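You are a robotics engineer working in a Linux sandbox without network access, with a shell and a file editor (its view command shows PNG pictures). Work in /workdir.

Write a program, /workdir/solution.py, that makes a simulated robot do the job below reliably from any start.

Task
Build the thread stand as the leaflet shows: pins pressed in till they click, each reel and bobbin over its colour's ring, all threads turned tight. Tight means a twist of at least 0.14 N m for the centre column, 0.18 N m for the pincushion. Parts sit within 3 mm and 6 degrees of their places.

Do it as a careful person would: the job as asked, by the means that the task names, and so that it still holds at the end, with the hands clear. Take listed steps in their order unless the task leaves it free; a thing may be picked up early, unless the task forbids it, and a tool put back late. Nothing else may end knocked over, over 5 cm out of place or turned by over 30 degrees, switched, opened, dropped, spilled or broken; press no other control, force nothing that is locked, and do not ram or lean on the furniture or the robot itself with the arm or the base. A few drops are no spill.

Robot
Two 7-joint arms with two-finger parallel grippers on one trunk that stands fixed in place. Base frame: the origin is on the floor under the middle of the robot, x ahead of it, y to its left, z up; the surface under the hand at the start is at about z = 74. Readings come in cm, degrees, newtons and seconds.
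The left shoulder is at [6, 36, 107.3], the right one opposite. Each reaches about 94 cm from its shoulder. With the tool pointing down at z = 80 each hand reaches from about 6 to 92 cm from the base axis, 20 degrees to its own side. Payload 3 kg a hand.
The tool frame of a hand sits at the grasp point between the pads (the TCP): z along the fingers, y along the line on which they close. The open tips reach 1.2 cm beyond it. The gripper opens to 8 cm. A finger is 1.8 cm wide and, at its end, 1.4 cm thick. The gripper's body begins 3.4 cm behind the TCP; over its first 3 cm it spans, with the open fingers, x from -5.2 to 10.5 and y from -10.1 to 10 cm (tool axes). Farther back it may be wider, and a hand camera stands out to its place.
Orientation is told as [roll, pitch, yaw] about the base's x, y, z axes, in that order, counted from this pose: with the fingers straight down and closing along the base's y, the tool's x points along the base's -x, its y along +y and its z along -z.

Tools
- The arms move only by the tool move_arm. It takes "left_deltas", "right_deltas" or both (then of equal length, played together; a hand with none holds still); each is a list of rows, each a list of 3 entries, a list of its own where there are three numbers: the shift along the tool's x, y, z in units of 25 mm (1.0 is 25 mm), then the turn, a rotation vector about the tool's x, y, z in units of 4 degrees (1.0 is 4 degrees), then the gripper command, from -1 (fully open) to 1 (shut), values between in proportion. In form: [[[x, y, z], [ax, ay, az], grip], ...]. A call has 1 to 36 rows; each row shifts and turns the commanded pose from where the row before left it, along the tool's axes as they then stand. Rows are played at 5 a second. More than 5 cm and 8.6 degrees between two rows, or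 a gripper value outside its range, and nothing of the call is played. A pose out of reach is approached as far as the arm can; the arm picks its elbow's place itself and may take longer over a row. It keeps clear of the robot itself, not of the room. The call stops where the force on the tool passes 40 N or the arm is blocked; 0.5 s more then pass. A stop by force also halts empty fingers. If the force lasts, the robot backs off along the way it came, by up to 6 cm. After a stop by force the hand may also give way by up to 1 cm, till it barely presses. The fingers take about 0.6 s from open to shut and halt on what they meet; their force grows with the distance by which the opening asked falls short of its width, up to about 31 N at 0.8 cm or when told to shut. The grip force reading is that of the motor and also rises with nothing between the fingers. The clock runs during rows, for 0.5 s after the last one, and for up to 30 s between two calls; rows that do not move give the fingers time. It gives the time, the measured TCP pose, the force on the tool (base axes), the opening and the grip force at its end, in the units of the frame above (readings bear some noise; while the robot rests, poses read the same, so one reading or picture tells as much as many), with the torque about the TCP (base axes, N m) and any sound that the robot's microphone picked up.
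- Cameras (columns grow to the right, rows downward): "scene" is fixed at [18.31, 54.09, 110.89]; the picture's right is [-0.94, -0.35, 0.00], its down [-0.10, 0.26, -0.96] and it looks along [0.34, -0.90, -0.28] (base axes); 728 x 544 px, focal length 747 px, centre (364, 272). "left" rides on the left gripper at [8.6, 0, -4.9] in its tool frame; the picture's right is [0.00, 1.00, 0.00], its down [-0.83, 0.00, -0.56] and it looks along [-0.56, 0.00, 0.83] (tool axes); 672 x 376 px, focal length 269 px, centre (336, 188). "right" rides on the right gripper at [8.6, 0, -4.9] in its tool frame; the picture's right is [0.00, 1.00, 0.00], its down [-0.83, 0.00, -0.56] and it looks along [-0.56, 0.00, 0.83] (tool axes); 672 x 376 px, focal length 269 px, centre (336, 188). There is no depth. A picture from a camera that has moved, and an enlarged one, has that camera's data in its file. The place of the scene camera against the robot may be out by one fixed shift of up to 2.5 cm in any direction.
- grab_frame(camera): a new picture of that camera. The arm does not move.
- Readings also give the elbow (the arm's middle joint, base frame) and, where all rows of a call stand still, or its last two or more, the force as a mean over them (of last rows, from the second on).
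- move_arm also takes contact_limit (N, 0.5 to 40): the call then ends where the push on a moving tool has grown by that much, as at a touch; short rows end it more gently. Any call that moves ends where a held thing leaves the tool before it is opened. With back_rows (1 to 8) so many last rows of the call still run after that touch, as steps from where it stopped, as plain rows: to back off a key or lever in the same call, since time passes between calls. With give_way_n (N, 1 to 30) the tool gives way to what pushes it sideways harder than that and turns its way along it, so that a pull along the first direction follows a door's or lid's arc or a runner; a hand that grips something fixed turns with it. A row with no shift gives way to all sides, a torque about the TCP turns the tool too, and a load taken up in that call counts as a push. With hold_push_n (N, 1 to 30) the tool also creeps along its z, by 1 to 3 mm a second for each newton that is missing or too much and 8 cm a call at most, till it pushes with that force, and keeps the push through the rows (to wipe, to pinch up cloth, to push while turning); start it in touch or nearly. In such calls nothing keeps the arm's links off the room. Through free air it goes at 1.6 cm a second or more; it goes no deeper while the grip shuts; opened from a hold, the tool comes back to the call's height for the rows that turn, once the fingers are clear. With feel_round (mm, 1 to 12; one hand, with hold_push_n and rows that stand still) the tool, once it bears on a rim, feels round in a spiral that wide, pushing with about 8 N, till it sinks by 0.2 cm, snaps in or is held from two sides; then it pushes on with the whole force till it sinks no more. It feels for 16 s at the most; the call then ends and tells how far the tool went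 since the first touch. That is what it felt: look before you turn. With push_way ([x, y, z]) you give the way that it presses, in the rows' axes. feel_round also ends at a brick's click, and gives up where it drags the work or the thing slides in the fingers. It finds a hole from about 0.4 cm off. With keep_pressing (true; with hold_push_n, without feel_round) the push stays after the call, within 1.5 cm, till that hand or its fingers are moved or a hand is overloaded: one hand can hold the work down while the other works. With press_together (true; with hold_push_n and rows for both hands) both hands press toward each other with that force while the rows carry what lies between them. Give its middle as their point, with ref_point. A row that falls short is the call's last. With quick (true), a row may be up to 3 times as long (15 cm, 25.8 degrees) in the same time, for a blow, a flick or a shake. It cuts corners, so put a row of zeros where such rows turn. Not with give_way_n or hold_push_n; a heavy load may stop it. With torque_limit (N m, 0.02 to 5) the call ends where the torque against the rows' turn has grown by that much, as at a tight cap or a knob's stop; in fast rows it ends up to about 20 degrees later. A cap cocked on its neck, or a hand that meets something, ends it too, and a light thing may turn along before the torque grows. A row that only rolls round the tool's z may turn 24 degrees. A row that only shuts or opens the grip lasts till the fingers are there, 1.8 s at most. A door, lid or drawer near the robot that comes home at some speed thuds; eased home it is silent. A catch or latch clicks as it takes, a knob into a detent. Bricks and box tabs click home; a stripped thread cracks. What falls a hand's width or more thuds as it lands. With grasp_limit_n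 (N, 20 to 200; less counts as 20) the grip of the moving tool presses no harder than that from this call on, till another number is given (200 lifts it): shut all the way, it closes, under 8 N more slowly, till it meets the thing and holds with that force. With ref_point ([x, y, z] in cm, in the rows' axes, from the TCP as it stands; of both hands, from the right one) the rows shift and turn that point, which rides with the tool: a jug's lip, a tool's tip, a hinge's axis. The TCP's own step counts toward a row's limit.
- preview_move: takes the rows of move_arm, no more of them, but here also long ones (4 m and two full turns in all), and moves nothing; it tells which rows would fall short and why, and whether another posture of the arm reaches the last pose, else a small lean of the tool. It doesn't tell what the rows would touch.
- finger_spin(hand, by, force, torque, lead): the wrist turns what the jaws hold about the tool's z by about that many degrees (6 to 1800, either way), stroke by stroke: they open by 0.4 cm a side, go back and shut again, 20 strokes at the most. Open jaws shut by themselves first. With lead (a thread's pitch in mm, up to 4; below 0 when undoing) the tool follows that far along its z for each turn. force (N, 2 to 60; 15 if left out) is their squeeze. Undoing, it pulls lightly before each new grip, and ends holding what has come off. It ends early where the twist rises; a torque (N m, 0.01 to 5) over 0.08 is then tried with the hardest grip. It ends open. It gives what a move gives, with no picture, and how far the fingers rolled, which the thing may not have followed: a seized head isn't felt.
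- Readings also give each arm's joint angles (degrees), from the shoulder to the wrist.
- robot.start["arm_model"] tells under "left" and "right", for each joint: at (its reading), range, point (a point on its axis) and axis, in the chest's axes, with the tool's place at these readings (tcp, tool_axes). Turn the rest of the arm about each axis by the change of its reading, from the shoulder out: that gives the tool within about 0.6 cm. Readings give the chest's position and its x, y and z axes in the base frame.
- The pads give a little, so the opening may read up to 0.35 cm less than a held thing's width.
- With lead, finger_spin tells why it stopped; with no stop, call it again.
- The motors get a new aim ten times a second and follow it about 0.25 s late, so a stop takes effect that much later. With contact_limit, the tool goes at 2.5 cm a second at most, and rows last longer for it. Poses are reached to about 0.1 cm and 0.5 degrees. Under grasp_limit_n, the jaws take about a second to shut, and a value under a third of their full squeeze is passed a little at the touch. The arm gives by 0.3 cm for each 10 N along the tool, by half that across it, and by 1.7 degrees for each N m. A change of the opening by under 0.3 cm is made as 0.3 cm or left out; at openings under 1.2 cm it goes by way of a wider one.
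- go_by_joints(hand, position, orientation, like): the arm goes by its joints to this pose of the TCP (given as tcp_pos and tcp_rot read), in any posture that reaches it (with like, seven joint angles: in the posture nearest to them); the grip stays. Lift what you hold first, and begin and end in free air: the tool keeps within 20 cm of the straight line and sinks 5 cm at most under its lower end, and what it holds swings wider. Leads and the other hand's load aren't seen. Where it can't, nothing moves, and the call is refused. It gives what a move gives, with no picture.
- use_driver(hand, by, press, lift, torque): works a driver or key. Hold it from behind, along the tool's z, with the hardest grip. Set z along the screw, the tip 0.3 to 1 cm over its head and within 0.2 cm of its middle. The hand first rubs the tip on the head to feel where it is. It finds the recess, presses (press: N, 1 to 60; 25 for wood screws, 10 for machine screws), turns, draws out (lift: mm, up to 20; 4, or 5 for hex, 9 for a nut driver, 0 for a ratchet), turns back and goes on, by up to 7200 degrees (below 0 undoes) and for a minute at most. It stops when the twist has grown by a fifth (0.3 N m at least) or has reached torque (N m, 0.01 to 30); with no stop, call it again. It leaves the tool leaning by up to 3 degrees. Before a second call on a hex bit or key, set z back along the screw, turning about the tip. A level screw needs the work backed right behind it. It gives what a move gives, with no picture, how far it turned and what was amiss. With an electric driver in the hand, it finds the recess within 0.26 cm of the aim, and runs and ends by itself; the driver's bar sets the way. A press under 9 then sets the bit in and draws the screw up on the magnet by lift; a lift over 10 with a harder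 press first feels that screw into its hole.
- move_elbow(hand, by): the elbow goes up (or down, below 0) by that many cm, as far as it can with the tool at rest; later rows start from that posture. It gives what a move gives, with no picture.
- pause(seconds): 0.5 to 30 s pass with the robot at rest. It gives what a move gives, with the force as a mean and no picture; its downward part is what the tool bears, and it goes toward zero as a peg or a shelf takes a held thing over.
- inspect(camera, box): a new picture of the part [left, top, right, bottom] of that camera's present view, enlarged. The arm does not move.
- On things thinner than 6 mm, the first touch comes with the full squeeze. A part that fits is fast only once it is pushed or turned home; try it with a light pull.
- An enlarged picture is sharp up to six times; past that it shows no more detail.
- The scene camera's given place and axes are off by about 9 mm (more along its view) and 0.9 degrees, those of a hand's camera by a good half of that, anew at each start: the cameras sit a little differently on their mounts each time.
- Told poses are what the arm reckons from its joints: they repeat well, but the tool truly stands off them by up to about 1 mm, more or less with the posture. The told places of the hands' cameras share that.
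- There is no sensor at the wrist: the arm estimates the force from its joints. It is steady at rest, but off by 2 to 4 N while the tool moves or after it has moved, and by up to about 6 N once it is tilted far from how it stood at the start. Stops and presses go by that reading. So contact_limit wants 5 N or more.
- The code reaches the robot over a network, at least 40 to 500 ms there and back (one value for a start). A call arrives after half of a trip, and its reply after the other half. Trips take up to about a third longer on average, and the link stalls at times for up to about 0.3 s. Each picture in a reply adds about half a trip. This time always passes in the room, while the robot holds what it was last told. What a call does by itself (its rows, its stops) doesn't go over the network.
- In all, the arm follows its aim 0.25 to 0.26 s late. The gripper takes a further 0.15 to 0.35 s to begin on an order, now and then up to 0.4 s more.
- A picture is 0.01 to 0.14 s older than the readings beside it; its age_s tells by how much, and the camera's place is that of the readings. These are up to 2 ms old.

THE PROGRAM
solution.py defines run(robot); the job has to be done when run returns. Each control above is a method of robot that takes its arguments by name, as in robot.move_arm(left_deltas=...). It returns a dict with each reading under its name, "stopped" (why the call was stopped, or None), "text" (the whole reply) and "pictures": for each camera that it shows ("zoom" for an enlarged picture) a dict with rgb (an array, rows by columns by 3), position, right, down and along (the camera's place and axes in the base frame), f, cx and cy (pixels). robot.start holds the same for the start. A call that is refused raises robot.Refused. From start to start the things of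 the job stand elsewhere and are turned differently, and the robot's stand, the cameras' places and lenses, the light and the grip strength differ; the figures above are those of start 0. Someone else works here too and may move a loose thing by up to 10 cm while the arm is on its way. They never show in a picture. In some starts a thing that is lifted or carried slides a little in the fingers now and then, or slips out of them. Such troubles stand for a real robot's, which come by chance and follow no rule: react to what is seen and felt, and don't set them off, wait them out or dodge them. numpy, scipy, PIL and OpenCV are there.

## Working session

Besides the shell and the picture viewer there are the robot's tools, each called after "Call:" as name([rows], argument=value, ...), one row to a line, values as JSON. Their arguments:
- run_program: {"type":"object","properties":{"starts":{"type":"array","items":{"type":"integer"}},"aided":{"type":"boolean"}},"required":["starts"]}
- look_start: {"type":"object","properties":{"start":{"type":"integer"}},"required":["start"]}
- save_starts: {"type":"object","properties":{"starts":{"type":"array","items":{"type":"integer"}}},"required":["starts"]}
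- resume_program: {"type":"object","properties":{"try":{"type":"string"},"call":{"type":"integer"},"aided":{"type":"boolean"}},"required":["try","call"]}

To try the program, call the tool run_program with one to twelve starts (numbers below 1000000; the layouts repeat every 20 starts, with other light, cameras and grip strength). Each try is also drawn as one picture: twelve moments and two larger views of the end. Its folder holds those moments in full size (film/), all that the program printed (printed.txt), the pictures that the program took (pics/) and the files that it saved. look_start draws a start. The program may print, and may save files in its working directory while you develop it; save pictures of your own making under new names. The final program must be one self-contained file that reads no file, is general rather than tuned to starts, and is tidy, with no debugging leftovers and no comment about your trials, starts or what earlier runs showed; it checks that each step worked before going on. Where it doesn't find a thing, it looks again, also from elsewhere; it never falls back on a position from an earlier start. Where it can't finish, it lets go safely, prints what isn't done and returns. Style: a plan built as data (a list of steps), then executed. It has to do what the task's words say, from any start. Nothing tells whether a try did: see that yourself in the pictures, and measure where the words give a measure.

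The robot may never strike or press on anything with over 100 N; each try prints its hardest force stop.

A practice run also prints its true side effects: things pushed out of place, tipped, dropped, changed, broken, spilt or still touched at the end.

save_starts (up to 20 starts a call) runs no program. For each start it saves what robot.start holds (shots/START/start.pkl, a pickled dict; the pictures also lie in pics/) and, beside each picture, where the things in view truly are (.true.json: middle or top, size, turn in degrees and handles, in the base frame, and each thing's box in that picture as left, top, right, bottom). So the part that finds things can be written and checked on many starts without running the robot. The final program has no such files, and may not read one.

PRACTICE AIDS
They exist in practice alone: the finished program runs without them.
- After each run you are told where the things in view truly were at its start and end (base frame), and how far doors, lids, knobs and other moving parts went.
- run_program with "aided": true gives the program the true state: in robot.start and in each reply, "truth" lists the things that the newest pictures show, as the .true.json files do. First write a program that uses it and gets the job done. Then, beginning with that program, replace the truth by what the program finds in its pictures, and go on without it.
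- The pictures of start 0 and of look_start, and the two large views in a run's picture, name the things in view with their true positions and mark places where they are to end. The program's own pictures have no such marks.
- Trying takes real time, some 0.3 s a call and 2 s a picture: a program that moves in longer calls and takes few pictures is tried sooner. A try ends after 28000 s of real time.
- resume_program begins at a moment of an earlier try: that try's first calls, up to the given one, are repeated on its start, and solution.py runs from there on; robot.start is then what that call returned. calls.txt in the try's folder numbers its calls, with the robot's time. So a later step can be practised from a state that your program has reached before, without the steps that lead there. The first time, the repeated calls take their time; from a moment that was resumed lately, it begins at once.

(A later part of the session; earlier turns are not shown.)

```bash
cd /workdir; ls; wc -l src/*.py; cat build.sh; ls runs | tail -20
```

```text
build.sh
dev
montage.py
old
pics
runs
shots
solution.py
src
start0
   375 src/10_shapes.py
   302 src/20_vision.py
   292 src/30_arm.py
   242 src/40_bench.py
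   241 src/50_planner.py
   536 src/60_job.py
  1988 total
#!/bin/bash
# ./build.sh [dev|final]
cd /workdir
python - <<'PY'
import glob, ast
s = "\n\n\n".join(open(f).read().strip("\n") for f in sorted(glob.glob("src/[0-9]*.py"))) + "\n"
ast.parse(s); open("dev/sol.py", "w").write(s)
PY
[ "$1" = dev ] && cat dev/sol.py dev/tail.py > solution.py
[ "$1" = final ] && cp dev/sol.py solution.py
exit 0
031_start79
031_start80
033_start79
034_start79
035_start79
036_start79
037_start65
037_start67
037_start68
037_start69
037_start70
037_start71
038_start12
038_start13
038_start14
038_start15
038_start16
038_start17
039_start3
039_start8
```

```bash
cd /workdir; cat src/10_shapes.py src/50_planner.py
```

```text
"""Builds the thread stand: column, pins, reels, bobbins, thimble, dish and pincushion.

Lengths are in cm and angles in degrees. Every part is found by fitting its known shape to the
pictures of a hand camera, which is first calibrated on the rings of the stand's base. Grips and
paths are planned against what was found. PLAN, near the end, lists the leaflet's steps.
"""
from collections import Counter, namedtuple
from dataclasses import dataclass, replace
from functools import cache
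from itertools import chain, cycle, islice, product

import cv2
import numpy as np
from scipy.ndimage import map_coordinates
from scipy.optimize import least_squares
from scipy.spatial import Delaunay, cKDTree
from scipy.spatial.transform import Rotation

TABLE = 74.0
UP = np.array([0.0, 0.0, 1.0])
LEVEL = np.array([1.0, 1.0, 0.0])


class Trouble(Exception):
    """Something did not work out as planned; it may be worth another try."""


class Slipped(Trouble):
    """A part is no longer between the fingers; it is given as it was last held."""

    def __init__(self, part):
        super().__init__(f"the {part.name} slipped out of the fingers")
        self.part = part


# ---------------------------------------------------------------- geometry

def length(vector):
    return np.linalg.norm(vector, axis=-1)


def unit(vector):
    return vector / (length(vector)[..., None] + 1e-12)


def dot(first, second):
    return (first * second).sum(-1)


def spin(rotation_vector):
    return Rotation.from_rotvec(np.radians(rotation_vector)).as_matrix()


def spin_of(rotation):
    return np.degrees(Rotation.from_matrix(np.array(rotation)).as_rotvec())


def turn(axis, degrees):
    """The rotation (or a stack of them) about the x, y or z axis."""
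    return spin(np.asarray(degrees, float)[..., None] * np.eye(3)["xyz".index(axis)])


def angle_between(first, second):
    return np.degrees(np.arccos(np.clip(dot(unit(first), unit(second)), -1, 1)))


def angle_about(axis, first, second):
    return np.degrees(np.arctan2(dot(axis, np.cross(first, second)), dot(first, second)))


def bearing(vector):
    return np.degrees(np.arctan2(vector[..., 1], vector[..., 0]))


def wrapped(degrees, middle=0):
    return (degrees - middle + 180) % 360 - 180 + middle


def ramp(value, low, high):
    return np.clip((value - low) / (high - low), 0, 1)


def spread(low, high, spacing):
    return np.linspace(low, high, int(np.ceil((high - low) / spacing)) + 1)


def lattice(*axes):
    return np.stack(np.meshgrid(*axes, indexing="ij"), -1).reshape(-1, len(axes))


def circle(radius, height, count):
    angles = (np.arange(count) + 0.5) * 2 * np.pi / count
    return np.stack([radius * np.cos(angles), radius * np.sin(angles), np.full(count, float(height))], 1)


def box_skin(box, spacing):
    """Points on the sides and the top of a box, given as its ranges in x, y and z."""
    points = lattice(*(spread(low, high, spacing) for low, high in box))
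    low, high = np.array(box).T
    return points[np.isclose(points, high).any(1) | np.isclose(points[:, :2], low[:2]).any(1)]


class Pose:
    """A place with an orientation, or a whole array of them."""

    def __init__(self, origin=(0, 0, 0), frame=np.eye(3)):
        origin, frame = np.asarray(origin, float), np.asarray(frame, float)
        count = np.broadcast_shapes(origin.shape[:-1], frame.shape[:-2])
        self.origin, self.frame = np.broadcast_to(origin, count + (3,)), np.broadcast_to(frame, count + (3, 3))
        self.axis, self.height = self.frame[..., 2], self.origin[..., 2]

    def __len__(self):
        return len(self.origin)

    def __getitem__(self, index):
        return Pose(self.origin[index], self.frame[index])

    def __matmul__(self, other):
        return Pose(self.at(other.origin), self.frame @ other.frame)

    def at(self, local):
        return self.origin + np.einsum("...ij,...j->...i", self.frame, local)

    def inverse(self):
        back = self.frame.swapaxes(-1, -2)
        return Pose(-np.einsum("...ij,...j->...i", back, self.origin), back)

    def shifted(self, by):
        return Pose(self.origin + by, self.frame)

    def raised(self, by):
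        return self.shifted(np.asarray(by)[..., None] * UP)

    def turned(self, rotation, about):
        return Pose(about, rotation) @ self.shifted(-about)


def standing(pose):
    return pose.axis[..., 2] > 0.95


def following(pose, old, new):
    """The pose, moved along with the foot and the axis of a round part from its old pose to the new one."""
    rotation = spin(unit(np.cross(old.axis, new.axis)) * angle_between(old.axis, new.axis))
    return pose.turned(rotation, old.origin).shifted(new.origin - old.origin)


def joined(poses):
    poses = list(poses)
    return Pose(np.concatenate([pose.origin.reshape(-1, 3) for pose in poses]),
                np.concatenate([pose.frame.reshape(-1, 3, 3) for pose in poses]))


# ---------------------------------------------------------------- shapes

# What a camera sees of a shape: points on its edges, and spots on faces of a known colour.
Marks = namedtuple("Marks", "points tangents weights spots colours")


class Solid:
    """A shape that is known by points on its surface, about that spacing apart."""

    def __init__(self, skin, spacing):
        self.skin, self.spacing = skin, spacing
        self.middle = (skin.min(0) + skin.max(0)) / 2
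        self.size = length(skin - self.middle).max()


class Turned(Solid):
    """A solid of revolution about z, standing on z = 0.

    The outline runs up the outside as (radius, height, whether the face that follows has the colour).
    """

    def __init__(self, colour, outline, reversible=False):
        self.colour, self.reversible = colour, reversible
        self.corners, self.painted = np.array(outline, float)[:, :2], np.array(outline)[:, 2] > 0
        self.radius, self.height = self.corners.max(0)
        self.hub_height = self.corners[self.corners[:, 0] < 1, 1].max()
        sides = np.roll(self.corners, -1, 0) - self.corners
        self.normals = unit(sides[:, ::-1] * [1, -1])
        section = np.zeros((int(self.height * 50) + 4, int(self.radius * 50) + 4), np.uint8)
        cv2.fillPoly(section, [np.round(self.corners * 50 + [0, 1]).astype(np.int32)], 1)
        self.section, self.known = cv2.erode(section, np.ones((3, 3), np.uint8)), {}
        skin = np.vstack([circle(r, z, 4 * int(r * 3) + 4) for start, side in zip(self.corners, sides)
                          for r, z in start + np.outer(spread(0, length(side), 0.5), unit(side))])
        super().__init__(skin[np.unique(np.round(skin / 0.25), axis=0, return_index=True)[1]], 0.55)
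        self.middle = self.height / 2 * UP
        leans = turn("y", np.arange(80, 100, 0.5))
        self.lying = leans[((self.skin.mean(0) - self.skin) @ leans[:, 2].T).max(0).argmin()]
        self.tipping_angle = np.degrees(np.arctan2(self.corners[self.corners[:, 1] == 0, 0].max(), self.skin[:, 2].mean()))

    def hides(self, points, eye):
        """Whether the solid itself stands between its points and the eye."""
        rays = points[:, None] + unit(eye - points)[:, None] * np.arange(0.08, 2 * self.size, 0.06)[:, None]
        rows = np.clip(np.round(rays[..., 2] * 50 + 1), 0, len(self.section) - 1)
        columns = np.clip(np.round(length(rays[..., :2]) * 50), 0, self.section.shape[1] - 1)
        return self.section[rows.astype(int), columns.astype(int)].any(1)

    def facing(self, face, points, eye):
        return dot(self.normals[face, 0] * unit(points * LEVEL) + self.normals[face, 1] * UP, unit(eye - points))

    def edges(self, eye, spacing):
        """Rims and side lines as seen from an eye in the x-z plane, each as points, tangents and weights."""
        for face, (start, end) in enumerate(zip(self.corners, np.roll(self.corners, -1, 0))):
            if start[0] > 0:
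                rim = circle(*start, int(2 * np.pi * start[0] / spacing) + 6)
                before, after = self.facing(face - 1, rim, eye) > 0, self.facing(face, rim, eye) > 0
                crease = 0.4 * (self.normals[face - 1] @ self.normals[face] < 0.75)
                inner = 1.0 if self.painted[face - 1] != self.painted[face] else crease
                yield rim, unit(np.cross(UP, rim)), np.where(before != after, 1.0, (before & after) * inner)
            outward, upward = self.normals[face]
            grazing = (start[0] * outward - upward * (eye[2] - start[1])) / (outward * eye[0] + 1e-9)
            count = int(length(end - start) / spacing + 0.5)
            if abs(grazing) < 1 and start[0] + end[0] > 0 and count:
                stations = start + np.outer((np.arange(count) + 0.5) / count, end - start)
                for sign in (1, -1):
                    plane = np.array([[grazing, sign * np.sqrt(1 - grazing ** 2), 0], UP])
                    yield stations @ plane, np.tile(unit((end - start) @ plane), (count, 1)), np.ones(count)

    def spots(self, eye):
        """A dozen points, spread evenly over what the eye sees of the coloured faces."""
        places, areas = [np.zeros((0, 3))], [np.zeros(0)]
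        for face in np.flatnonzero(self.painted):
            start, end = self.corners[face], self.corners[(face + 1) % len(self.corners)]
            count = int(length(end - start) / 0.6) + 1
            for station in start + np.outer((np.arange(count) + 0.5) / count, end - start):
                places.append(circle(*station, 23))
                cosine = self.facing(face, places[-1], eye)
                areas.append(station[0] * length(end - start) / count * cosine * (cosine > 0.3))
        places = np.vstack(places)
        total = np.cumsum(np.concatenate(areas) * ~self.hides(places, eye))
        return places[np.searchsorted(total, (np.arange(12) + 0.5) / 12 * total[-1])] if total.any() else places[:0]

    def marks_from(self, eye, spacing):
        points, tangents, weights = map(np.concatenate, zip(*self.edges(eye, spacing)))
        keep = np.flatnonzero(weights)
        keep, spots = keep[~self.hides(points[keep], eye)], self.spots(eye)
        return Marks(points[keep], tangents[keep], weights[keep], spots, np.full(len(spots), self.colour, object))

    def marks(self, pose, eye, spacing):
        """The marks that the eye sees at this pose, in the pose's own axes."""
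        eye = pose.inverse().at(eye)
        back = turn("z", -bearing(eye))
        marks = self.marks_from(back @ eye, spacing)
        return marks._replace(points=marks.points @ back, tangents=marks.tangents @ back, spots=marks.spots @ back)

    def grouped_marks(self, poses, eye):
        """For many poses: (indices, frames, marks) for each group that is seen from about the same side."""
        eyes = poses.inverse().at(eye) - self.middle
        frames = poses.frame @ turn("z", bearing(eyes))
        codes = (np.minimum(angle_between(eyes, UP), 179) // 7.5
                 + 100 * np.round(2 * np.log2(np.maximum(length(eyes), 2 * self.size)))).astype(int)
        for code in np.unique(codes):
            if code not in self.known:
                offset = turn("y", (code % 100 + 0.5) * 7.5) @ UP * 2 ** (code // 100 / 2)
                self.known[code] = self.marks_from(self.middle + offset, max(0.2, 0.18 * np.sqrt(self.radius * self.size)))
            members = np.flatnonzero(codes == code)
            yield members, frames[members], self.known[code]


class Board(Solid):
    """A shape that is found by the flat pattern on its face."""

    def __init__(self, strokes, spots, skin, spacing):
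        super().__init__(skin, spacing)
        points = np.vstack([stroke[1:-1] for stroke in strokes])
        tangents = np.vstack([unit(stroke[2:] - stroke[:-2]) for stroke in strokes])
        places, colours = zip(*spots)
        self.pattern = Marks(points, tangents, np.ones(len(points)), np.array(places, float), np.array(colours, object))

    def marks(self, pose, eye, spacing):
        return self.pattern

    def grouped_marks(self, poses, eye):
        yield np.arange(len(poses)), poses.frame, self.pattern


def line(start, end, spacing):
    return np.linspace(start, end, int(length(np.subtract(end, start)) / spacing) + 3)


def loop(centre, radius, count):
    return (np.array(centre) + circle(radius, 0, count))[np.arange(-1, count + 1) % count]


def reel_shape(colour):
    return Turned(colour, [(0.43, 0, 0), (0.87, 0, 1), (1.36, 0, 0), (1.6, 0, 0), (1.6, 0.3, 0), (1.54, 0.3, 1),
                           (1.54, 3.9, 0), (1.6, 3.9, 0), (1.6, 4.2, 0), (1.36, 4.2, 1), (0.87, 4.2, 0), (0.43, 4.2, 0)],
                  reversible=True)


def bobbin_shape(colour):
    return Turned(colour, [(0.41, 0, 0), (0.57, 0, 1), (0.9, 0, 0), (1.05, 0, 0), (1.05, 0.08, 0), (0.98, 0.08, 1),
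                           (0.98, 1.1, 0), (1.05, 1.1, 0), (1.05, 1.18, 0), (0.9, 1.18, 1), (0.57, 1.18, 0), (0.41, 1.18, 0)],
                  reversible=True)


COLUMN = Turned("wood", [(0, 1, 0), (0.45, 1, 0), (0.45, 0, 1), (1.6, 0, 1), (1.6, 0.8, 1), (1.2, 1.5, 1), (1.2, 7, 1),
                         (1.6, 7.7, 1), (1.6, 8.5, 1), (0.4, 8.5, 0), (0.4, 10.05, 0), (0.3, 10.2, 0), (0, 10.2, 0)])
PIN = Turned("grey", [(0, 0, 0), (0.2, 0, 0), (0.25, 0.06, 0), (0.25, 1, 0), (0.8, 1, 0), (0.8, 1.3, 1),
                      (0.25, 1.3, 1), (0.25, 7.2, 0), (0.08, 7.6, 0), (0, 7.6, 0)])
THIMBLE = Turned("brass", [(0, 2, 0), (0.6, 1.8, 0), (0.76, 0, 1), (0.9, 0, 1), (0.9, 0.2, 1), (0.73, 1.85, 1),
                           (0.5, 2.2, 1), (0, 2.2, 0)])
DISH = Turned("walnut", [(0.46, 0, 1), (4.4, 0, 1), (4.8, 0.45, 1), (4.8, 1.8, 1), (4.4, 1.8, 1), (4.4, 0.8, 1),
                         (4.0, 0.5, 1), (0.46, 0.5, 0)])
CUSHION = Turned("pink", [(0, 1, 0), (0.45, 1, 0), (0.45, 0, 0), (1.4, 0, 0), (1.4, 1.6, 0), (2.1, 2, 0), (2.1, 3.1, 0),
                          (1.9, 3.1, 1), (2.05, 3.7, 1), (1.8, 4.4, 1), (1.15, 4.9, 1), (0, 5, 0)])
STUD = Turned(None, [(0, 0, 0), (0.4, 0, 0), (0.4, 1.25, 0), (0.3, 1.4, 0), (0, 1.4, 0)])
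PEG = Turned("wood", [(0, 0, 1), (0.58, 0, 1), (0.58, 1.1, 1), (0.4, 1.5, 1), (0, 1.5, 0)])

# Places on the base and on the pin rack, in their own frames, whose origins lie on the table.
DECK = 2.2
RINGS = {"green": (6.2, -3.6), "blue": (6.2, 3.6), "yellow": (-6.2, 3.6), "red": (-6.2, -3.6)}
CENTRE, PEG_PLACE = (0, 0), (0, -4.7)
RACK_TOP = 1.6
RACK_HOLES = [(0, y) for y in (-7.5, -2.5, 2.5, 7.5)]
PIN_FOOT = 1.0


def base_shape():
    strokes = [loop((*place, DECK), radius, count) for place in RINGS.values() for radius, count in ((2.15, 41), (1.19, 23))]
    spots = [(spot + (*place, 0), colour) for colour, place in RINGS.items() for spot in circle(1.7, DECK, 4)]
    skin = box_skin(((-9.5, 9.5), (-6.6, 6.6), (0, DECK)), 0.8)
    corners = skin - np.clip(skin, (-7.5, -4.6, 0), (7.5, 4.6, DECK))
    return Board(strokes, spots, skin - unit(corners) * np.maximum(length(corners) - 2, 0)[:, None], 0.8)


def rack_shape():
    strokes = [loop((*hole, RACK_TOP + 0.3), 0.8, 11) for hole in RACK_HOLES]
    strokes += [line((x, -9.4, RACK_TOP), (x, 9.4, RACK_TOP), 0.8) for x in (-1.5, 1.5)]
< truncated lines 332-378 >
...ere the TCP goes on a part's axis when it stands, where it may go when it lies, how far above and
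# how far beside the axis, the opening that clears the part, and the range of widths that tell it is
# held. The endwise grip is one whose jaws close along the axis of the lying part.
Grip = namedtuple("Grip", "top sides rises offsets opening widths endwise", defaults=[None])
Hold = namedtuple("Hold", "costs slant tools load grip")

# Where a part is to go: its pose there, how far above that it meets its pin or hole, the gaps that it
# may drop, the most that the hand may slant against it, how far past the mouth it is surely in, and
# the lean at which it may be let go, to rock into that pose by itself.
Goal = namedtuple("Goal", "pose lead gaps steepest bite lean", defaults=[180, 0.35, 0])
Transfer = namedtuple("Transfer", "cost arm part goal pick grip")
Shove = namedtuple("Shove", "cost arm part start end")

SLANTS = [0] + [sign * size for size in (12, 22, 32, 45, 55, 65, 78, 90, 105, 120, 135) for sign in (1, -1)]
AZIMUTHS = Pose(frame=turn("z", np.arange(0, 360, 10)))
HOVER, LIFT = 4.0, 2.3  # How high over a grip, and over the mouth of a goal, the hand stops to look.


def roll_of(tools):
    return np.abs(angle_between(tools.frame[..., 1], UP) - 90)


def too_slanted(load, goal):
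    return angle_between(load.pose.axis, -UP) > goal.steepest + 3


def cost_of(move):
    return move.cost if move else np.inf


def least_cost(picks):
    return min((pick.costs.min() for pick in picks), default=np.inf)


def holds(part, grip):
    """The ways to hold the part: how awkward, the hand's slant to its axis, the tool poses, and its pose in the tool."""
    pose, lean = part.pose, angle_between(part.pose.axis, UP)
    ends = [Pose(pose.origin, turn("z", bearing(pose.axis)) @ turn("y", lean))]
    if part.shape.reversible and lean > 45:
        ends = ends[:int(lean < 135)] + [ends[0] @ Pose(part.shape.height * UP, turn("x", 180))]
    if 20 < lean < 160:
        styles = list(product(ends, [grip], enumerate(grip.sides), grip.rises, SLANTS, [0]))
        if pinch := grip.endwise:
            styles += product(ends[:1], [pinch], enumerate(pinch.sides, 5), pinch.rises, [90], [90, -90])
    else:
        height = grip.top if standing(ends[0]) else part.shape.height - grip.top
        styles = product(ends, [grip], [(0, height)], [0], SLANTS, [0])
    floor = max(part.skin[:, 2].min(), TABLE) + (0.17 if part.shape is PIN else 0.3)
    for end, jaws, (rank, height), rise, slant, twist in styles:
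        for offset in jaws.offsets:
            tools = end @ AZIMUTHS @ Pose((0, offset, height), hand_frame(0, slant) @ turn("z", twist))
            level = tools[np.argmin(roll_of(tools) + tools.axis[:, 2])]
            level = level.raised(max(rise, floor - lowest(level, finger_boxes(jaws.opening))))
            load = level.inverse() @ end
            tools = end @ AZIMUTHS @ load.inverse()
            tools = tools[(roll_of(tools) < 27) & (tools.axis[:, 2] < -0.6)]
            if len(tools) and hand_room(level[None], jaws.opening, part.skin)[0] > 0.1:
                yield Hold(0.3 * rank + rise ** 2 + abs(offset) - abs(jaws.offsets[0]), slant, tools, load, jaws)


def leaning(tools, load, lean):
    """The tool poses, each nearer to upright by up to that lean, with the load tipped onto its edge on the table."""
    tipped = tools.turned(spin(-np.clip(tilt_of(tools), -lean, lean)[:, None] * tools.frame[..., 1]), tools.origin)
    edges = load.skin[(tipped.frame[:, 2] @ load.skin.T).argmin(1)]
    return tipped.shifted(tools.at(edges) * LEVEL + TABLE * UP - tipped.at(edges))


def pushers(part, way):
    """The poses of the shut fingers just behind the part, from which they can push it this way."""
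    skin = part.skin
    for yaw, tilt, tips in product(bearing(way) + np.arange(0, 360, 90), (0, 25, -25, 45), (TABLE + 0.3, TABLE + DECK + 0.3)):
        tool = Pose(part.centre, hand_frame(yaw, tilt))
        tools = tool.raised(tips - lowest(tool, finger_boxes(0))).shifted(-np.outer(spread(1, 9, 0.25), way))
        if skin[:, 2].min() < tips + 1 and tips < part.centre[2] + 0.8 * part.shape.radius:
            yield tools[np.flatnonzero(hand_room(tools, 0, skin) < 0.3).max(initial=0) + 1:][:1]


class Planner:
    """Chooses the arm, the slant and the turn of the hand for moving a part."""

    def __init__(self, bench, arms, grips):
        self.bench, self.arms, self.grips = bench, arms, grips

    def costs(self, tools, opening, cloud, rise, target):
        """For each arm and tool pose, what speaks against coming down to it from that rise with the target in sight."""
        cloud = cloud[cloud[:, 2] > lowest(tools, finger_boxes(opening) + BODY).min(initial=np.inf) - 0.1]
        distances = length(cloud - target)
        room, near = np.full(len(tools), PLENTY), cloud[distances < 36]
        for height in spread(0, rise, 2):
            clear = np.flatnonzero(room > 0.2)
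            room[clear] = np.minimum(room[clear], hand_room(tools[clear].raised(height), opening, near))
            if not (room > 0.2).any():
                return np.full((len(self.arms), len(tools)), np.inf)
        stations, slack = tools.raised(np.array([[0], [rise], [8], [12]])), np.array([[0], [0], [4], [4]])
        ease = np.array([(arm.ease(stations, cloud) + slack).min(0) for arm in self.arms])
        rays = target + unit(tools.raised(rise).at(CAMERA.origin) - target)[:, None] * np.arange(2.5, 12, 0.5)[:, None]
        blind = cKDTree(cloud[distances < 13]).query(rays, distance_upper_bound=1)[0].min(1) < 0.8
        costs = 1.5 / (0.2 + np.maximum(room, 0)) + 8 / (5 + np.clip(ease, 0, 45)) + 1.2 * blind + roll_of(tools) / 12
        reluctance = np.array([arm.reluctance(tools) for arm in self.arms])
        return np.where((room > 0.2) & (ease > 0) & (reluctance < 7), costs + reluctance, np.inf)

    def placings(self, load, goal, grip, cloud):
        """The ways to put the load at the goal: tool poses, their gaps, and their cost for each arm."""
        tools = goal.pose @ AZIMUTHS @ load.pose.inverse()
        tools = leaning(tools, load, goal.lean) if goal.lean else tools
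        tools = tools[(roll_of(tools) < 7) & (tools.axis[:, 2] < -0.25)]
        target = goal.pose.origin + goal.lead * UP
        costs = [self.costs(tools.raised(gap), grip.opening, cloud, goal.lead + LIFT - gap, target) + 2 * gap for gap in goal.gaps]
        return joined(tools.raised(gap) for gap in goal.gaps), np.repeat(goal.gaps, len(tools)), np.hstack(costs)

    def placing(self, arm, goal, grip):
        """The best tool pose and gap for putting the arm's load at the goal, or None."""
        places, gaps, costs = self.placings(arm.load, goal, grip, self.bench.cloud())
        costs = costs[self.arms.index(arm)] + np.abs(wrapped(yaw_of(arm.aim) - yaw_of(places))) / 500
        if costs.min(initial=np.inf) < np.inf and not too_slanted(arm.load, goal):
            return places[costs.argmin()], gaps[costs.argmin()]

    def picks(self, part, grip, *ignored):
        """The feasible holds on the part, each with its cost for each arm and tool pose."""
        cloud, idle = self.bench.cloud(part.name, *ignored), 6 * np.arange(len(self.arms))[:, None]
        picks = [hold._replace(costs=hold.costs + idle + self.costs(hold.tools, hold.grip.opening, cloud, HOVER, part.centre))
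                 for hold in holds(part, grip)]
        return [pick for pick in picks if pick.costs.min() < np.inf]

    def transfer(self, part, grip, goal, picks=None):
        """The best way to move the part to the goal in one grip, or None."""
        cloud, best = self.bench.cloud(part.name), None
        ideal = 90 if not standing(goal.pose) else 0 if standing(part.pose) else 45
        picks = self.picks(part, grip) if picks is None else picks
        picks = [pick._replace(costs=pick.costs + abs(abs(pick.slant) - ideal) / 20 + (pick.slant != ideal == 0))
                 for pick in picks if abs(pick.slant) <= goal.steepest]
        for pick_costs, _, tools, load, jaws in sorted(picks, key=lambda pick: pick.costs.min()):
            if pick_costs.min() + 0.8 > cost_of(best):
                break
            places, _, place_costs = self.placings(part.posed(load), goal, jaws, cloud)
            swings = np.abs(wrapped(yaw_of(tools)[:, None] - yaw_of(places))) / 500
            total = pick_costs[:, :, None] + place_costs[:, None, :] + swings
            if total.min(initial=np.inf) < cost_of(best):
                arm, pick, _ = np.unravel_index(total.argmin(), total.shape)
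                best = Transfer(total.min(), self.arms[arm], part.posed(tools[pick] @ load), goal, tools[pick], jaws)
        return best

    def table_goals(self, part):
        """Goals on the free table: those where the part stands, and those where it lies."""
        spots, cloud = self.bench.free_spots(part), cKDTree(self.bench.cloud(part.name)[:, :2])
        beds = [resting(part.shape, spot[None, :2], turn("z", heading) @ part.shape.lying, TABLE)[0]
                for spot in spots for heading in (0, 50, -50, 100)]
        return ([Goal(Pose(spot), 0, (0, 0.25)) for spot in spots],
                [Goal(bed, 0, (0.1, 0.5), lean=30 * (part.pose.axis[2] < -0.9))
                 for bed in beds if cloud.query(bed.at(part.shape.skin)[:, :2])[0].min() > 1.5])

    def stops(self, part):
        """Goals at which the part can wait on its way: stood up, rocked upright, or lying. A pin stands only in a hole."""
        uprights, beds = self.table_goals(part)
        rockers = [goal._replace(lean=0.65 * part.shape.tipping_angle) for goal in uprights]
        if part.shape is PIN:
            uprights, rockers = [Goal(hole, PIN_FOOT, (0.1,)) for hole in self.bench.free_holes()], []
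        return (uprights, [], []) if standing(part.pose) else (uprights, rockers, beds)

    def relay(self, part, grip, onward):
        """The transfer to the best stop on the way, or None; onward tells the cost of going on with the part from there."""
        picks, (uprights, rockers, beds) = self.picks(part, grip), self.stops(part)
        best, best_cost, patience = None, np.inf, 6

        @cache
        def direct(pose):
            return onward(part.posed(pose))

        def by_standing_up(there):
            again, ends = self.picks(there, grip), (end for end in rockers or uprights if direct(end.pose) < np.inf)
            return min((cost_of(self.transfer(there, grip, end, again)) + direct(end.pose) for end in islice(ends, 3)), default=np.inf)

        for stop in uprights + rockers + beds:
            if cost_of(first := self.transfer(part, grip, stop, picks)) + 2 < best_cost:
                rest = direct(stop.pose) if standing(stop.pose) else 2 + min(direct(stop.pose), by_standing_up(part.posed(stop.pose)))
                cost = first.cost + 2 * bool(stop.lean) + rest
                best, best_cost = (first, cost) if cost < best_cost else (best, best_cost)
            patience -= best is not None
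            if best_cost < 6.5 or patience < 0:
                break
        return best

    def onward(self, grip, goal):
        return lambda part: cost_of(self.transfer(part, grip, goal))

    def shove(self, part, grip, *ignored):
        """The push with the shut fingers that best takes the part to where it can be gripped, or None."""
        cloud, best = self.bench.cloud(part.name, *ignored), None
        relief, work_area = Relief(cloud, part.centre, 7, 0.25), cKDTree(self.bench.work_area)
        landing = relief.landing((0.8 * part.shape.skin - 0.8 * part.shape.middle) @ part.pose.frame.T)
        headings = bearing(part.pose.axis) + np.arange(0, 360, 90 if abs(part.pose.axis[2]) < 0.95 else 30)
        for way, distance in product(turn("z", headings)[..., 0], (3, 6)):
            steps = np.outer(spread(0, distance, 0.75), way)
            heights = landing[tuple(np.round(steps[:, :2] / relief.cell + relief.count // 2).astype(int).T)]
            there = part.posed(part.pose.shifted(steps[-1]))
            inside, outside = work_area.query([part.centre[:2], there.centre[:2]])[0]
            if heights[1:].max() > part.centre[2] + 0.1 or outside > max(inside, 4) or not (starts := list(pushers(part, way))):
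                continue
            starts = joined(starts)
            costs = np.max([self.costs(starts.shifted(step), 0, cloud, HOVER, part.centre) for step in steps[::2]], 0)
            if costs.min(initial=np.inf) < cost_of(best):
                arm, start = np.unravel_index(costs.argmin(), costs.shape)
                cost = costs.min() + least_cost(self.picks(there, grip, *ignored)) + distance / 3
                if cost < cost_of(best):
                    best = Shove(cost, self.arms[arm], there, starts[start], starts[start].shifted(steps[-1]))
        return best

    def moves(self, part, goal):
        """Moves that take the part to its goal or nearer to it, or else make room to grip it; the plainest first."""
        grip = self.grips[part.name]
        neighbours = sorted((thing for thing in self.bench.loose() if thing.name in self.grips and thing is not part),
                            key=lambda thing: length(thing.centre - part.centre))[:3]

        def make_room(neighbour):
            return self.relay(neighbour, self.grips[neighbour.name], lambda there: max(0, 18 - length(there.centre - part.centre)))

        yield self.transfer(part, grip, goal)
        yield self.relay(part, grip, self.onward(grip, goal))
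        choices = len(self.picks(part, grip))
        yield from (make_room(neighbour) for neighbour in neighbours if len(self.picks(part, grip, neighbour.name)) > choices)
        yield self.shove(part, grip)
        yield from (make_room(neighbour) for neighbour in neighbours if length(neighbour.centre - part.centre) < part.shape.size + 7)

    def next_move(self, part, goal):
        return next(filter(None, self.moves(part, goal)), None)

    def viewpoint(self, arm, target, distance, yaw, tilt):
        """The free pose, nearest to the one wished for, from which the arm's camera looks at the target."""
        changes = lattice([0, 4, 8, 14, 22], np.arange(-180, 180, 20), [0, -10, 10, -20, 20, -35, -50])
        changes = changes[np.argsort(np.abs(changes) @ [1 / 4, 1 / 25, 1 / 10], kind="stable")]
        hands = Pose(frame=hand_frame(yaw + changes[:, 1], tilt + changes[:, 2]))
        cameras = hands @ CAMERA
        tools = hands.shifted(target - (distance + changes[:, :1]) * cameras.axis - cameras.origin)
        cloud = self.bench.cloud()
        sound = (arm.ease(tools, cloud) > 6) & (arm.reluctance(tools) < 2)
        for index in np.flatnonzero(sound & (tools.height > TABLE + 10) & (cameras.axis[:, 2] < -0.45)):
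            if hand_room(tools[index:index + 1], arm.opening, cloud, arm.load)[0] > 2:
                return tools[index]
        raise Trouble(f"the {arm.side} arm finds no place to look from")
```

```bash
cd /workdir; cat src/60_job.py | sed -n 1,290p
```

```text
# ---------------------------------------------------------------- the job

# A part, how it is gripped, its seat on the base (place and height), the height at which it meets
# its pin, stud or hole, how it is finished there, and for a thread the torque in N m.
Step = namedtuple("Step", "part shape grip place height entry finish torque", defaults=[None])

COLUMN_GRIP = Grip(8.0, (5.8, 4.3, 2.8), (0, 0.6), (0,), 4.4, (1.9, 3.5))
PIN_GRIP = Grip(6.6, (4.5, 3.0, 6.0, 6.9), (0, 0.6, 0.95), (0,), 1.8, (EMPTY, 0.8),
                Grip(None, (1.15,), (1.6,), (0, 0.5, -0.5), 1.3, (EMPTY, 0.5)))
REEL_GRIP = Grip(3.8, (3.2, 2.1), (0, 0.6), (0,), 4.4, (2.6, 3.5), Grip(None, (2.1,), (0.3, 1.3), (0,), 5.4, (3.7, 4.5)))
BOBBIN_GRIP = Grip(1.5, (1.2, 0.6), (0, 0.6), (0,), 3.3, (1.6, 2.4), Grip(None, (0.6,), (0.4, 1.1), (0,), 2.3, (0.7, 1.4)))
THIMBLE_GRIP = Grip(2.4, (1.9, 1.2), (0, 0.6), (0,), 2.9, (1.0, 2.0), Grip(None, (1.1,), (0.5,), (0,), 3.3, (1.7, 2.5)))
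DISH_GRIP = Grip(2.05, (2.05,), (0, 0.6), (4.6, -4.6), 2.2, (EMPTY, 0.8))
CUSHION_GRIP = Grip(2.9, (2.9,), (0, 0.6, 1.1), (0,), 5.4, (2.4, 4.5))
PIN_TIP, COLUMN_TIP = DECK - PIN_FOOT + PIN.height, DECK + COLUMN.height

PLAN = [
    Step("centre column", COLUMN, COLUMN_GRIP, CENTRE, DECK, DECK + STUD.height, "screw", 0.25),
    *[Step(f"pin for the {colour} ring", PIN, PIN_GRIP, place, DECK - PIN_FOOT, DECK, "click") for colour, place in RINGS.items()],
    *[Step(f"{colour} reel", reel_shape(colour), REEL_GRIP, place, 2.5, PIN_TIP, "rest") for colour, place in RINGS.items()],
    *[Step(f"{colour} bobbin", bobbin_shape(colour), BOBBIN_GRIP, place, 6.7, PIN_TIP, "rest") for colour, place in RINGS.items()],
    Step("thimble", THIMBLE, THIMBLE_GRIP, PEG_PLACE, DECK, DECK + PEG.height, "rest"),
    Step("button dish", DISH, DISH_GRIP, CENTRE, 10.7, COLUMN_TIP, "rest"),
    Step("pincushion", CUSHION, CUSHION_GRIP, CENTRE, 11.2, COLUMN_TIP, "screw", 0.3),
]

# The gaps, the steepest slant and the bite of the goal, for each way of finishing.
FINISHES = {"rest": ((0.1, 0.5, 0.9), 65, 0.8), "click": ((0,), 12, 0.35), "screw": ((0,), 0, 0.35)}
# Looks over the bench before anything is known, as TCP place, yaw and tilt.
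FIRST_LOOKS = [((41, -36, 107), 0, 0), ((41, -4, 107), 0, 0), ((48, -22, 107), 0, 15), ((44, -48, 107), 25, -5),
               ((46, -12, 107), -30, 0), ((46, -30, 112), -15, 5)]
# Closer looks, as a place on the table seen from the rack, distance and tilt.
CLOSER_LOOKS = [((-11, y), 27, 30) for y in (5, -18, -41)] + [((7, y), 30, 15) for y in (-41, -18, 5)]
# Looks for a thing that has left its place, as distance, yaw and tilt; each group adds to those before it.
SEARCH_LOOKS = [((22, -35, 20), (22, 35, 20), (22, 100, 10)), ((22, -100, 10),), ((28, 0, 5),)]
SEARCH_YAWS = (35, -35, 90, -90, 0, 140)
CHECK_LOOKS = ((14, 45, 20), (14, -45, 20))
# The stand is looked over after these steps: before the dish hides a part of it, and at the end.
REVIEW_AFTER, REVIEW_LOOKS = ("thimble", "pincushion"), ((26, -70, -10), (26, 0, -10), (26, 70, -10))
# Steps aside, along and across the hand, with which a part that stops at the mouth feels for its way in.
HOPS = np.array(sorted(lattice(spread(-0.8, 0.8, 0.05), spread(-0.5, 0.5, 0.05), [0]), key=lambda hop: length(hop * [0.65, 1, 0])))
ATTEMPTS, REPEATS = 24, 8  # How often a step is tried, and how often it may fail in the same way.


class Job:
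    """Carries out the steps, checking each one."""

    def __init__(self, robot):
        self.arms = [Arm(robot, "right"), Arm(robot, "left")]
        self.arm, self.grip, self.site = self.arms[0], None, None
        self.regrips, self.search_yaws = Counter(), cycle(SEARCH_YAWS)
        self.bench = Bench([Thing(step.part, step.shape) for step in PLAN])
        self.planner = Planner(self.bench, self.arms[:1], {step.part: step.grip for step in PLAN})

    def use(self, arm):
        """Makes this arm the working one, with the other out of its way."""
        for other in self.arms:
            if other is not arm and apart(other.pose, other.home)[0] > 5:
                other.travel(other.home, self.bench.cloud())
        self.arm = arm

    # ------------------------------------------------------------ looking

    def look(self, points=None):
        picture = self.arm.picture(points)
        self.bench.cover([picture], *([self.arm.held()] if self.arm.load else []))
        return picture

    def look_at(self, target, distance, yaw, tilt, points=None):
        self.arm.travel(self.planner.viewpoint(self.arm, target, distance, yaw, tilt), self.bench.cloud())
        return self.look(points)

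    def looks_round(self, target, views, points=None, back=0):
        """Pictures of the target from these distances, yaws and tilts; the yaw counts from the arm's own heading."""
        heading = bearing(target - self.arm.shoulder)
        return [self.look_at(target, distance + back, heading + yaw, tilt, points) for distance, yaw, tilt in views]

    def closer_looks(self, yaw=0):
        return [self.look_at(self.site.at((*place, 0)), distance, yaw, tilt) for place, distance, tilt in CLOSER_LOOKS]

    def balance_colours(self, pictures):
        self.arm.balance = colour_balance(self.bench["base"], pictures)
        for picture in pictures:
            picture.rebalance(self.arm.balance)

    def calibrate_camera(self, earlier=()):
        """Finds the mount error and the colour cast of the working arm's camera."""
        base = self.bench["base"]
        pictures = [*earlier, *self.looks_round(base.centre, ((20, -75, -5), (27, 0, 15), (20, 75, -5)), base.skin)]
        self.bench.cover(pictures)
        showing = [picture for picture in pictures if picture.shows(base.skin, "base").mean() > 0.5]
        mount, base = calibrate(base, showing)
        if judge(base, showing).edges < 0.6:
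            raise Trouble("the base's rings don't match from one picture to the next")
        self.arm.mount = mount
        self.bench.put(base)
        self.balance_colours(pictures)
        for picture in pictures:
            picture.remount(mount)
        return pictures

    def find_fittings(self):
        """Finds the base, the rack and the leaflet, from as many places as that takes; gives the pictures."""
        bench, pictures = self.bench, []
        for place, yaw, tilt in FIRST_LOOKS:
            self.arm.travel(Pose(place, hand_frame(yaw, tilt)), bench.cloud(), 0)
            pictures.append(self.look())
            if len(pictures) > 1 and bench.seek("base", pictures, np.array([58, -22]), 36):
                self.balance_colours(pictures)
                if (bench.seek("rack", pictures, bench["base"].centre, 40)
                        and bench.seek("leaflet", pictures, bench["rack"].pose.at((25, -22, 0)), 22, LIKELY)):
                    return pictures
        raise Trouble("the base, the rack and the leaflet are not all in sight")

    def survey(self):
        """Finds everything on the bench with the right arm's camera, which it calibrates on the way."""
        bench = self.bench
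        for arm in self.arms:
            arm.rise(106)
        for step in PLAN:
            bench.forget(step.part)
        self.use(self.arms[0])
        pictures = self.find_fittings()
        self.site = bench["rack"].pose
        bench.put(bench["next job"].posed(self.site))
        pictures = self.calibrate_camera(pictures + self.closer_looks())
        bench.refit("leaflet", pictures, 2)
        if not bench.refit("rack", pictures, 2):
            raise Trouble("the rack is not where it first seemed to be")
        for step, hole in zip((step for step in PLAN if step.shape is PIN), RACK_HOLES):
            bench.mount(step.part, "rack", Pose((*hole, RACK_TOP - PIN_FOOT)))
        self.seek_everywhere(pictures)
        bench.mark_work_area()
        return True

    def enlist_left_arm(self):
        self.use(self.arms[1])
        self.calibrate_camera()
        self.planner.arms = self.arms
        return True

    def lost(self):
        return [name for name in self.bench.lost() if not self.arm.load or name != self.arm.load.name]

    def seek_everywhere(self, pictures):
        for name in sorted(self.lost(), key=lambda name: -self.bench[name].shape.size):
            self.bench.seek(name, pictures, self.site.at((0, -18, 0)), 44)

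    def seek_near(self, name):
        """Looks for a thing round its last place, from more and more sides; each find is checked from close by."""
        arm, bench, pictures = self.arm, self.bench, []
        target, size = np.append(bench.last_seen[name][:2], TABLE), bench[name].shape.size
        arm.rise(TABLE + 18 + size)
        arm.grip(0)
        for views in SEARCH_LOOKS:
            pictures += self.looks_round(target, views, back=size)
            if bench.seek(name, pictures, target, 15, LIKELY):
                pictures += (close := self.looks_round(bench[name].centre, CHECK_LOOKS, bench[name].skin, size))
                if not bench.refit(name, close):
                    bench.forget(name)
                elif merit(judge(bench[name], close)) > FOUND:
                    return
        if bench[name].pose is None:
            bench.last_seen[name] = target

    def check_round(self, place):
        """Looks round a place where the hand met something, and forgets the things that are no longer where they were."""
        self.arm.rise(TABLE + 22)
        pictures = self.looks_round(place * LEVEL + TABLE * UP, SEARCH_LOOKS[0], back=4)
        for name in {name for picture in pictures for name in self.bench.missing(picture)}:
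            self.bench.forget(name)

    def find_lost(self, *needed):
        """Looks for all things whose places are not known; the needed ones and the base have to turn up."""
        bench = self.bench
        while self.arm.bumps and bench["base"].pose is not None:
            self.check_round(self.arm.bumps.pop())
        for name in self.lost():
            if name in bench.last_seen:
                self.seek_near(name)
        for _ in range(2):
            if self.lost() and not self.arm.load:
                self.use(self.arms[0])
                self.seek_everywhere(self.closer_looks(next(self.search_yaws)))
        for name in ("base", *needed):
            if bench[name].pose is None:
                raise Trouble(f"the {name} is nowhere in sight")

    def doubt(self, names, reason):
        """Forgets where these things are, so that they are looked for before the next try."""
        for name in names:
            self.bench.forget(name)
        return Trouble(reason)

    # ------------------------------------------------------------ handling

    def pick(self, transfer):
        self.use(transfer.arm)
        arm, bench, name, tool = self.arm, self.bench, transfer.part.name, transfer.pick
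        grip = self.grip = transfer.grip
        arm.travel(tool.raised(HOVER), bench.cloud(), grip.opening)
        picture = self.look()
        carrier = bench.riders.pop(name, [None])[0]
        bench.put(transfer.part)
        gone = bench.missing(picture) if bench.refit(name, [picture]) else [name]
        if name in gone and carrier == "rack" and not bench.refit("rack", [picture]):
            gone.append("rack")
        if gone:
            raise self.doubt(gone, f"not in the expected place: {', '.join(gone)}")
        part = bench[name]
        tool = following(tool, transfer.part.pose, part.pose)
        if apart(tool, transfer.pick)[1] > 12 or hand_room(tool[None], grip.opening, bench.cloud(name))[0] < 0.1:
            arm.failures.append(transfer.pick)
            raise Trouble(f"the {name} lies otherwise than the grip was planned for")
        arm.glide(tool.raised(HOVER))
        arm.glide(tool.raised(0.12), contact_limit=10)
        if apart(arm.pose, tool)[0] > 0.45:
            arm.failures.append(tool)
            arm.bumps.append(tool.origin)
            raise Trouble(f"the fingers don't get down to the {name}")
        arm.settle(tool, 0.09)
        arm.grip(0)
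        if not grip.widths[0] < arm.width < grip.widths[1]:
            arm.grip(grip.opening)
            arm.failures.append(tool)
            raise self.doubt([name], f"the fingers missed the {name}")
        held = arm.pose.inverse() @ part.pose
        arm.load = part.posed(held.shifted((0, (tool.inverse() @ part.pose).origin[1] - held.origin[1], 0)))
        bench.forget(name)

    def shove(self, move):
        """Pushes a part out of a tight place; it has to be looked for afterwards."""
        self.use(move.arm)
        arm, bench = self.arm, self.bench
        arm.travel(move.start.raised(HOVER), bench.cloud(), 0)
        arm.failures.append(move.start)
        if not arm.glide(move.start, contact_limit=10)["stopped"]:
            arm.glide(move.end, 0.3, contact_limit=10)
            bench.put(move.part)
        arm.glide(arm.aim.raised(HOVER))
        bench.forget(move.part.name)

    def tool_for(self, pose):
        """The tool pose, turned as little as can be, that brings the load's foot and axis to this pose."""
        return following(self.arm.pose, self.arm.held().pose, pose)

    def measure_load(self, picture):
        """Corrects the load's pose in the fingers; one that has slid or swung far there is to be gripped anew."""
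        held = self.arm.held()
        if judge(held, [picture]).shown > 0.5:
            seen, score = search(held, [shifts(0.6, 0.1) @ held.pose], [picture], 0.12, ways((0.1, 0.1, 0)), 2)
            shifted = score < LIKELY or length(seen.centre - held.centre) > 0.22 + 0.12 * held.shape.radius
            if shifted and self.regrips[held.name] < 3:
                raise self.shed(f"the {held.name} has shifted in the fingers")
            if score > GONE:
                self.arm.load = held.posed(self.arm.pose.inverse() @ seen.pose)

    def take_depth(self, goal):
        """The load touches down beside the goal's mouth: that tells its depth along the camera's line of sight."""
        arm = self.arm
        error, sight = self.above(goal) - goal.lead + 0.05, arm.load.centre - CAMERA.origin
        if 0.1 < abs(error) < 1.8:
            arm.load = arm.load.posed(arm.load.pose.shifted(-error * sight / (arm.pose.frame @ sight)[2]))
        arm.glide(arm.aim.raised(LIFT))

    def line_up(self, goal):
        """Brings the load over its goal, seeing both in one picture; gives the goal as it is seen now."""
        arm, bench = self.arm, self.bench
        on_base, mounted = bench["base"].pose.inverse() @ goal.pose, bench.over_deck(goal.pose.origin)
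        for _ in range(4):
            picture = self.look(np.vstack([arm.held().skin, goal.pose.at(circle(3, goal.lead, 8))]))
            self.measure_load(picture)
            if mounted:
                if not bench.track_stand(picture):
                    raise self.doubt(["base"], "the base is not where it was")
                goal = goal._replace(pose=bench["base"].pose @ on_base)
            tool = self.tool_for(goal.pose.raised(goal.lead + LIFT))
            if length((tool.origin - arm.pose.origin) * LEVEL) < 0.35 and apart(tool, arm.pose)[1] < 3:
                break
            arm.glide(tool, contact_limit=10)
        return goal

    def above(self, goal):
        """How far the load's foot is above its goal."""
        return self.arm.held().pose.height - goal.pose.height

    def lower(self, goal, gap):
        """Lowers the load till it touches something or is that gap above its goal; tells whether it is past the mouth."""
        surely_in = max(goal.lead - goal.bite, gap + 0.25)
        for force in (7, 13):
```

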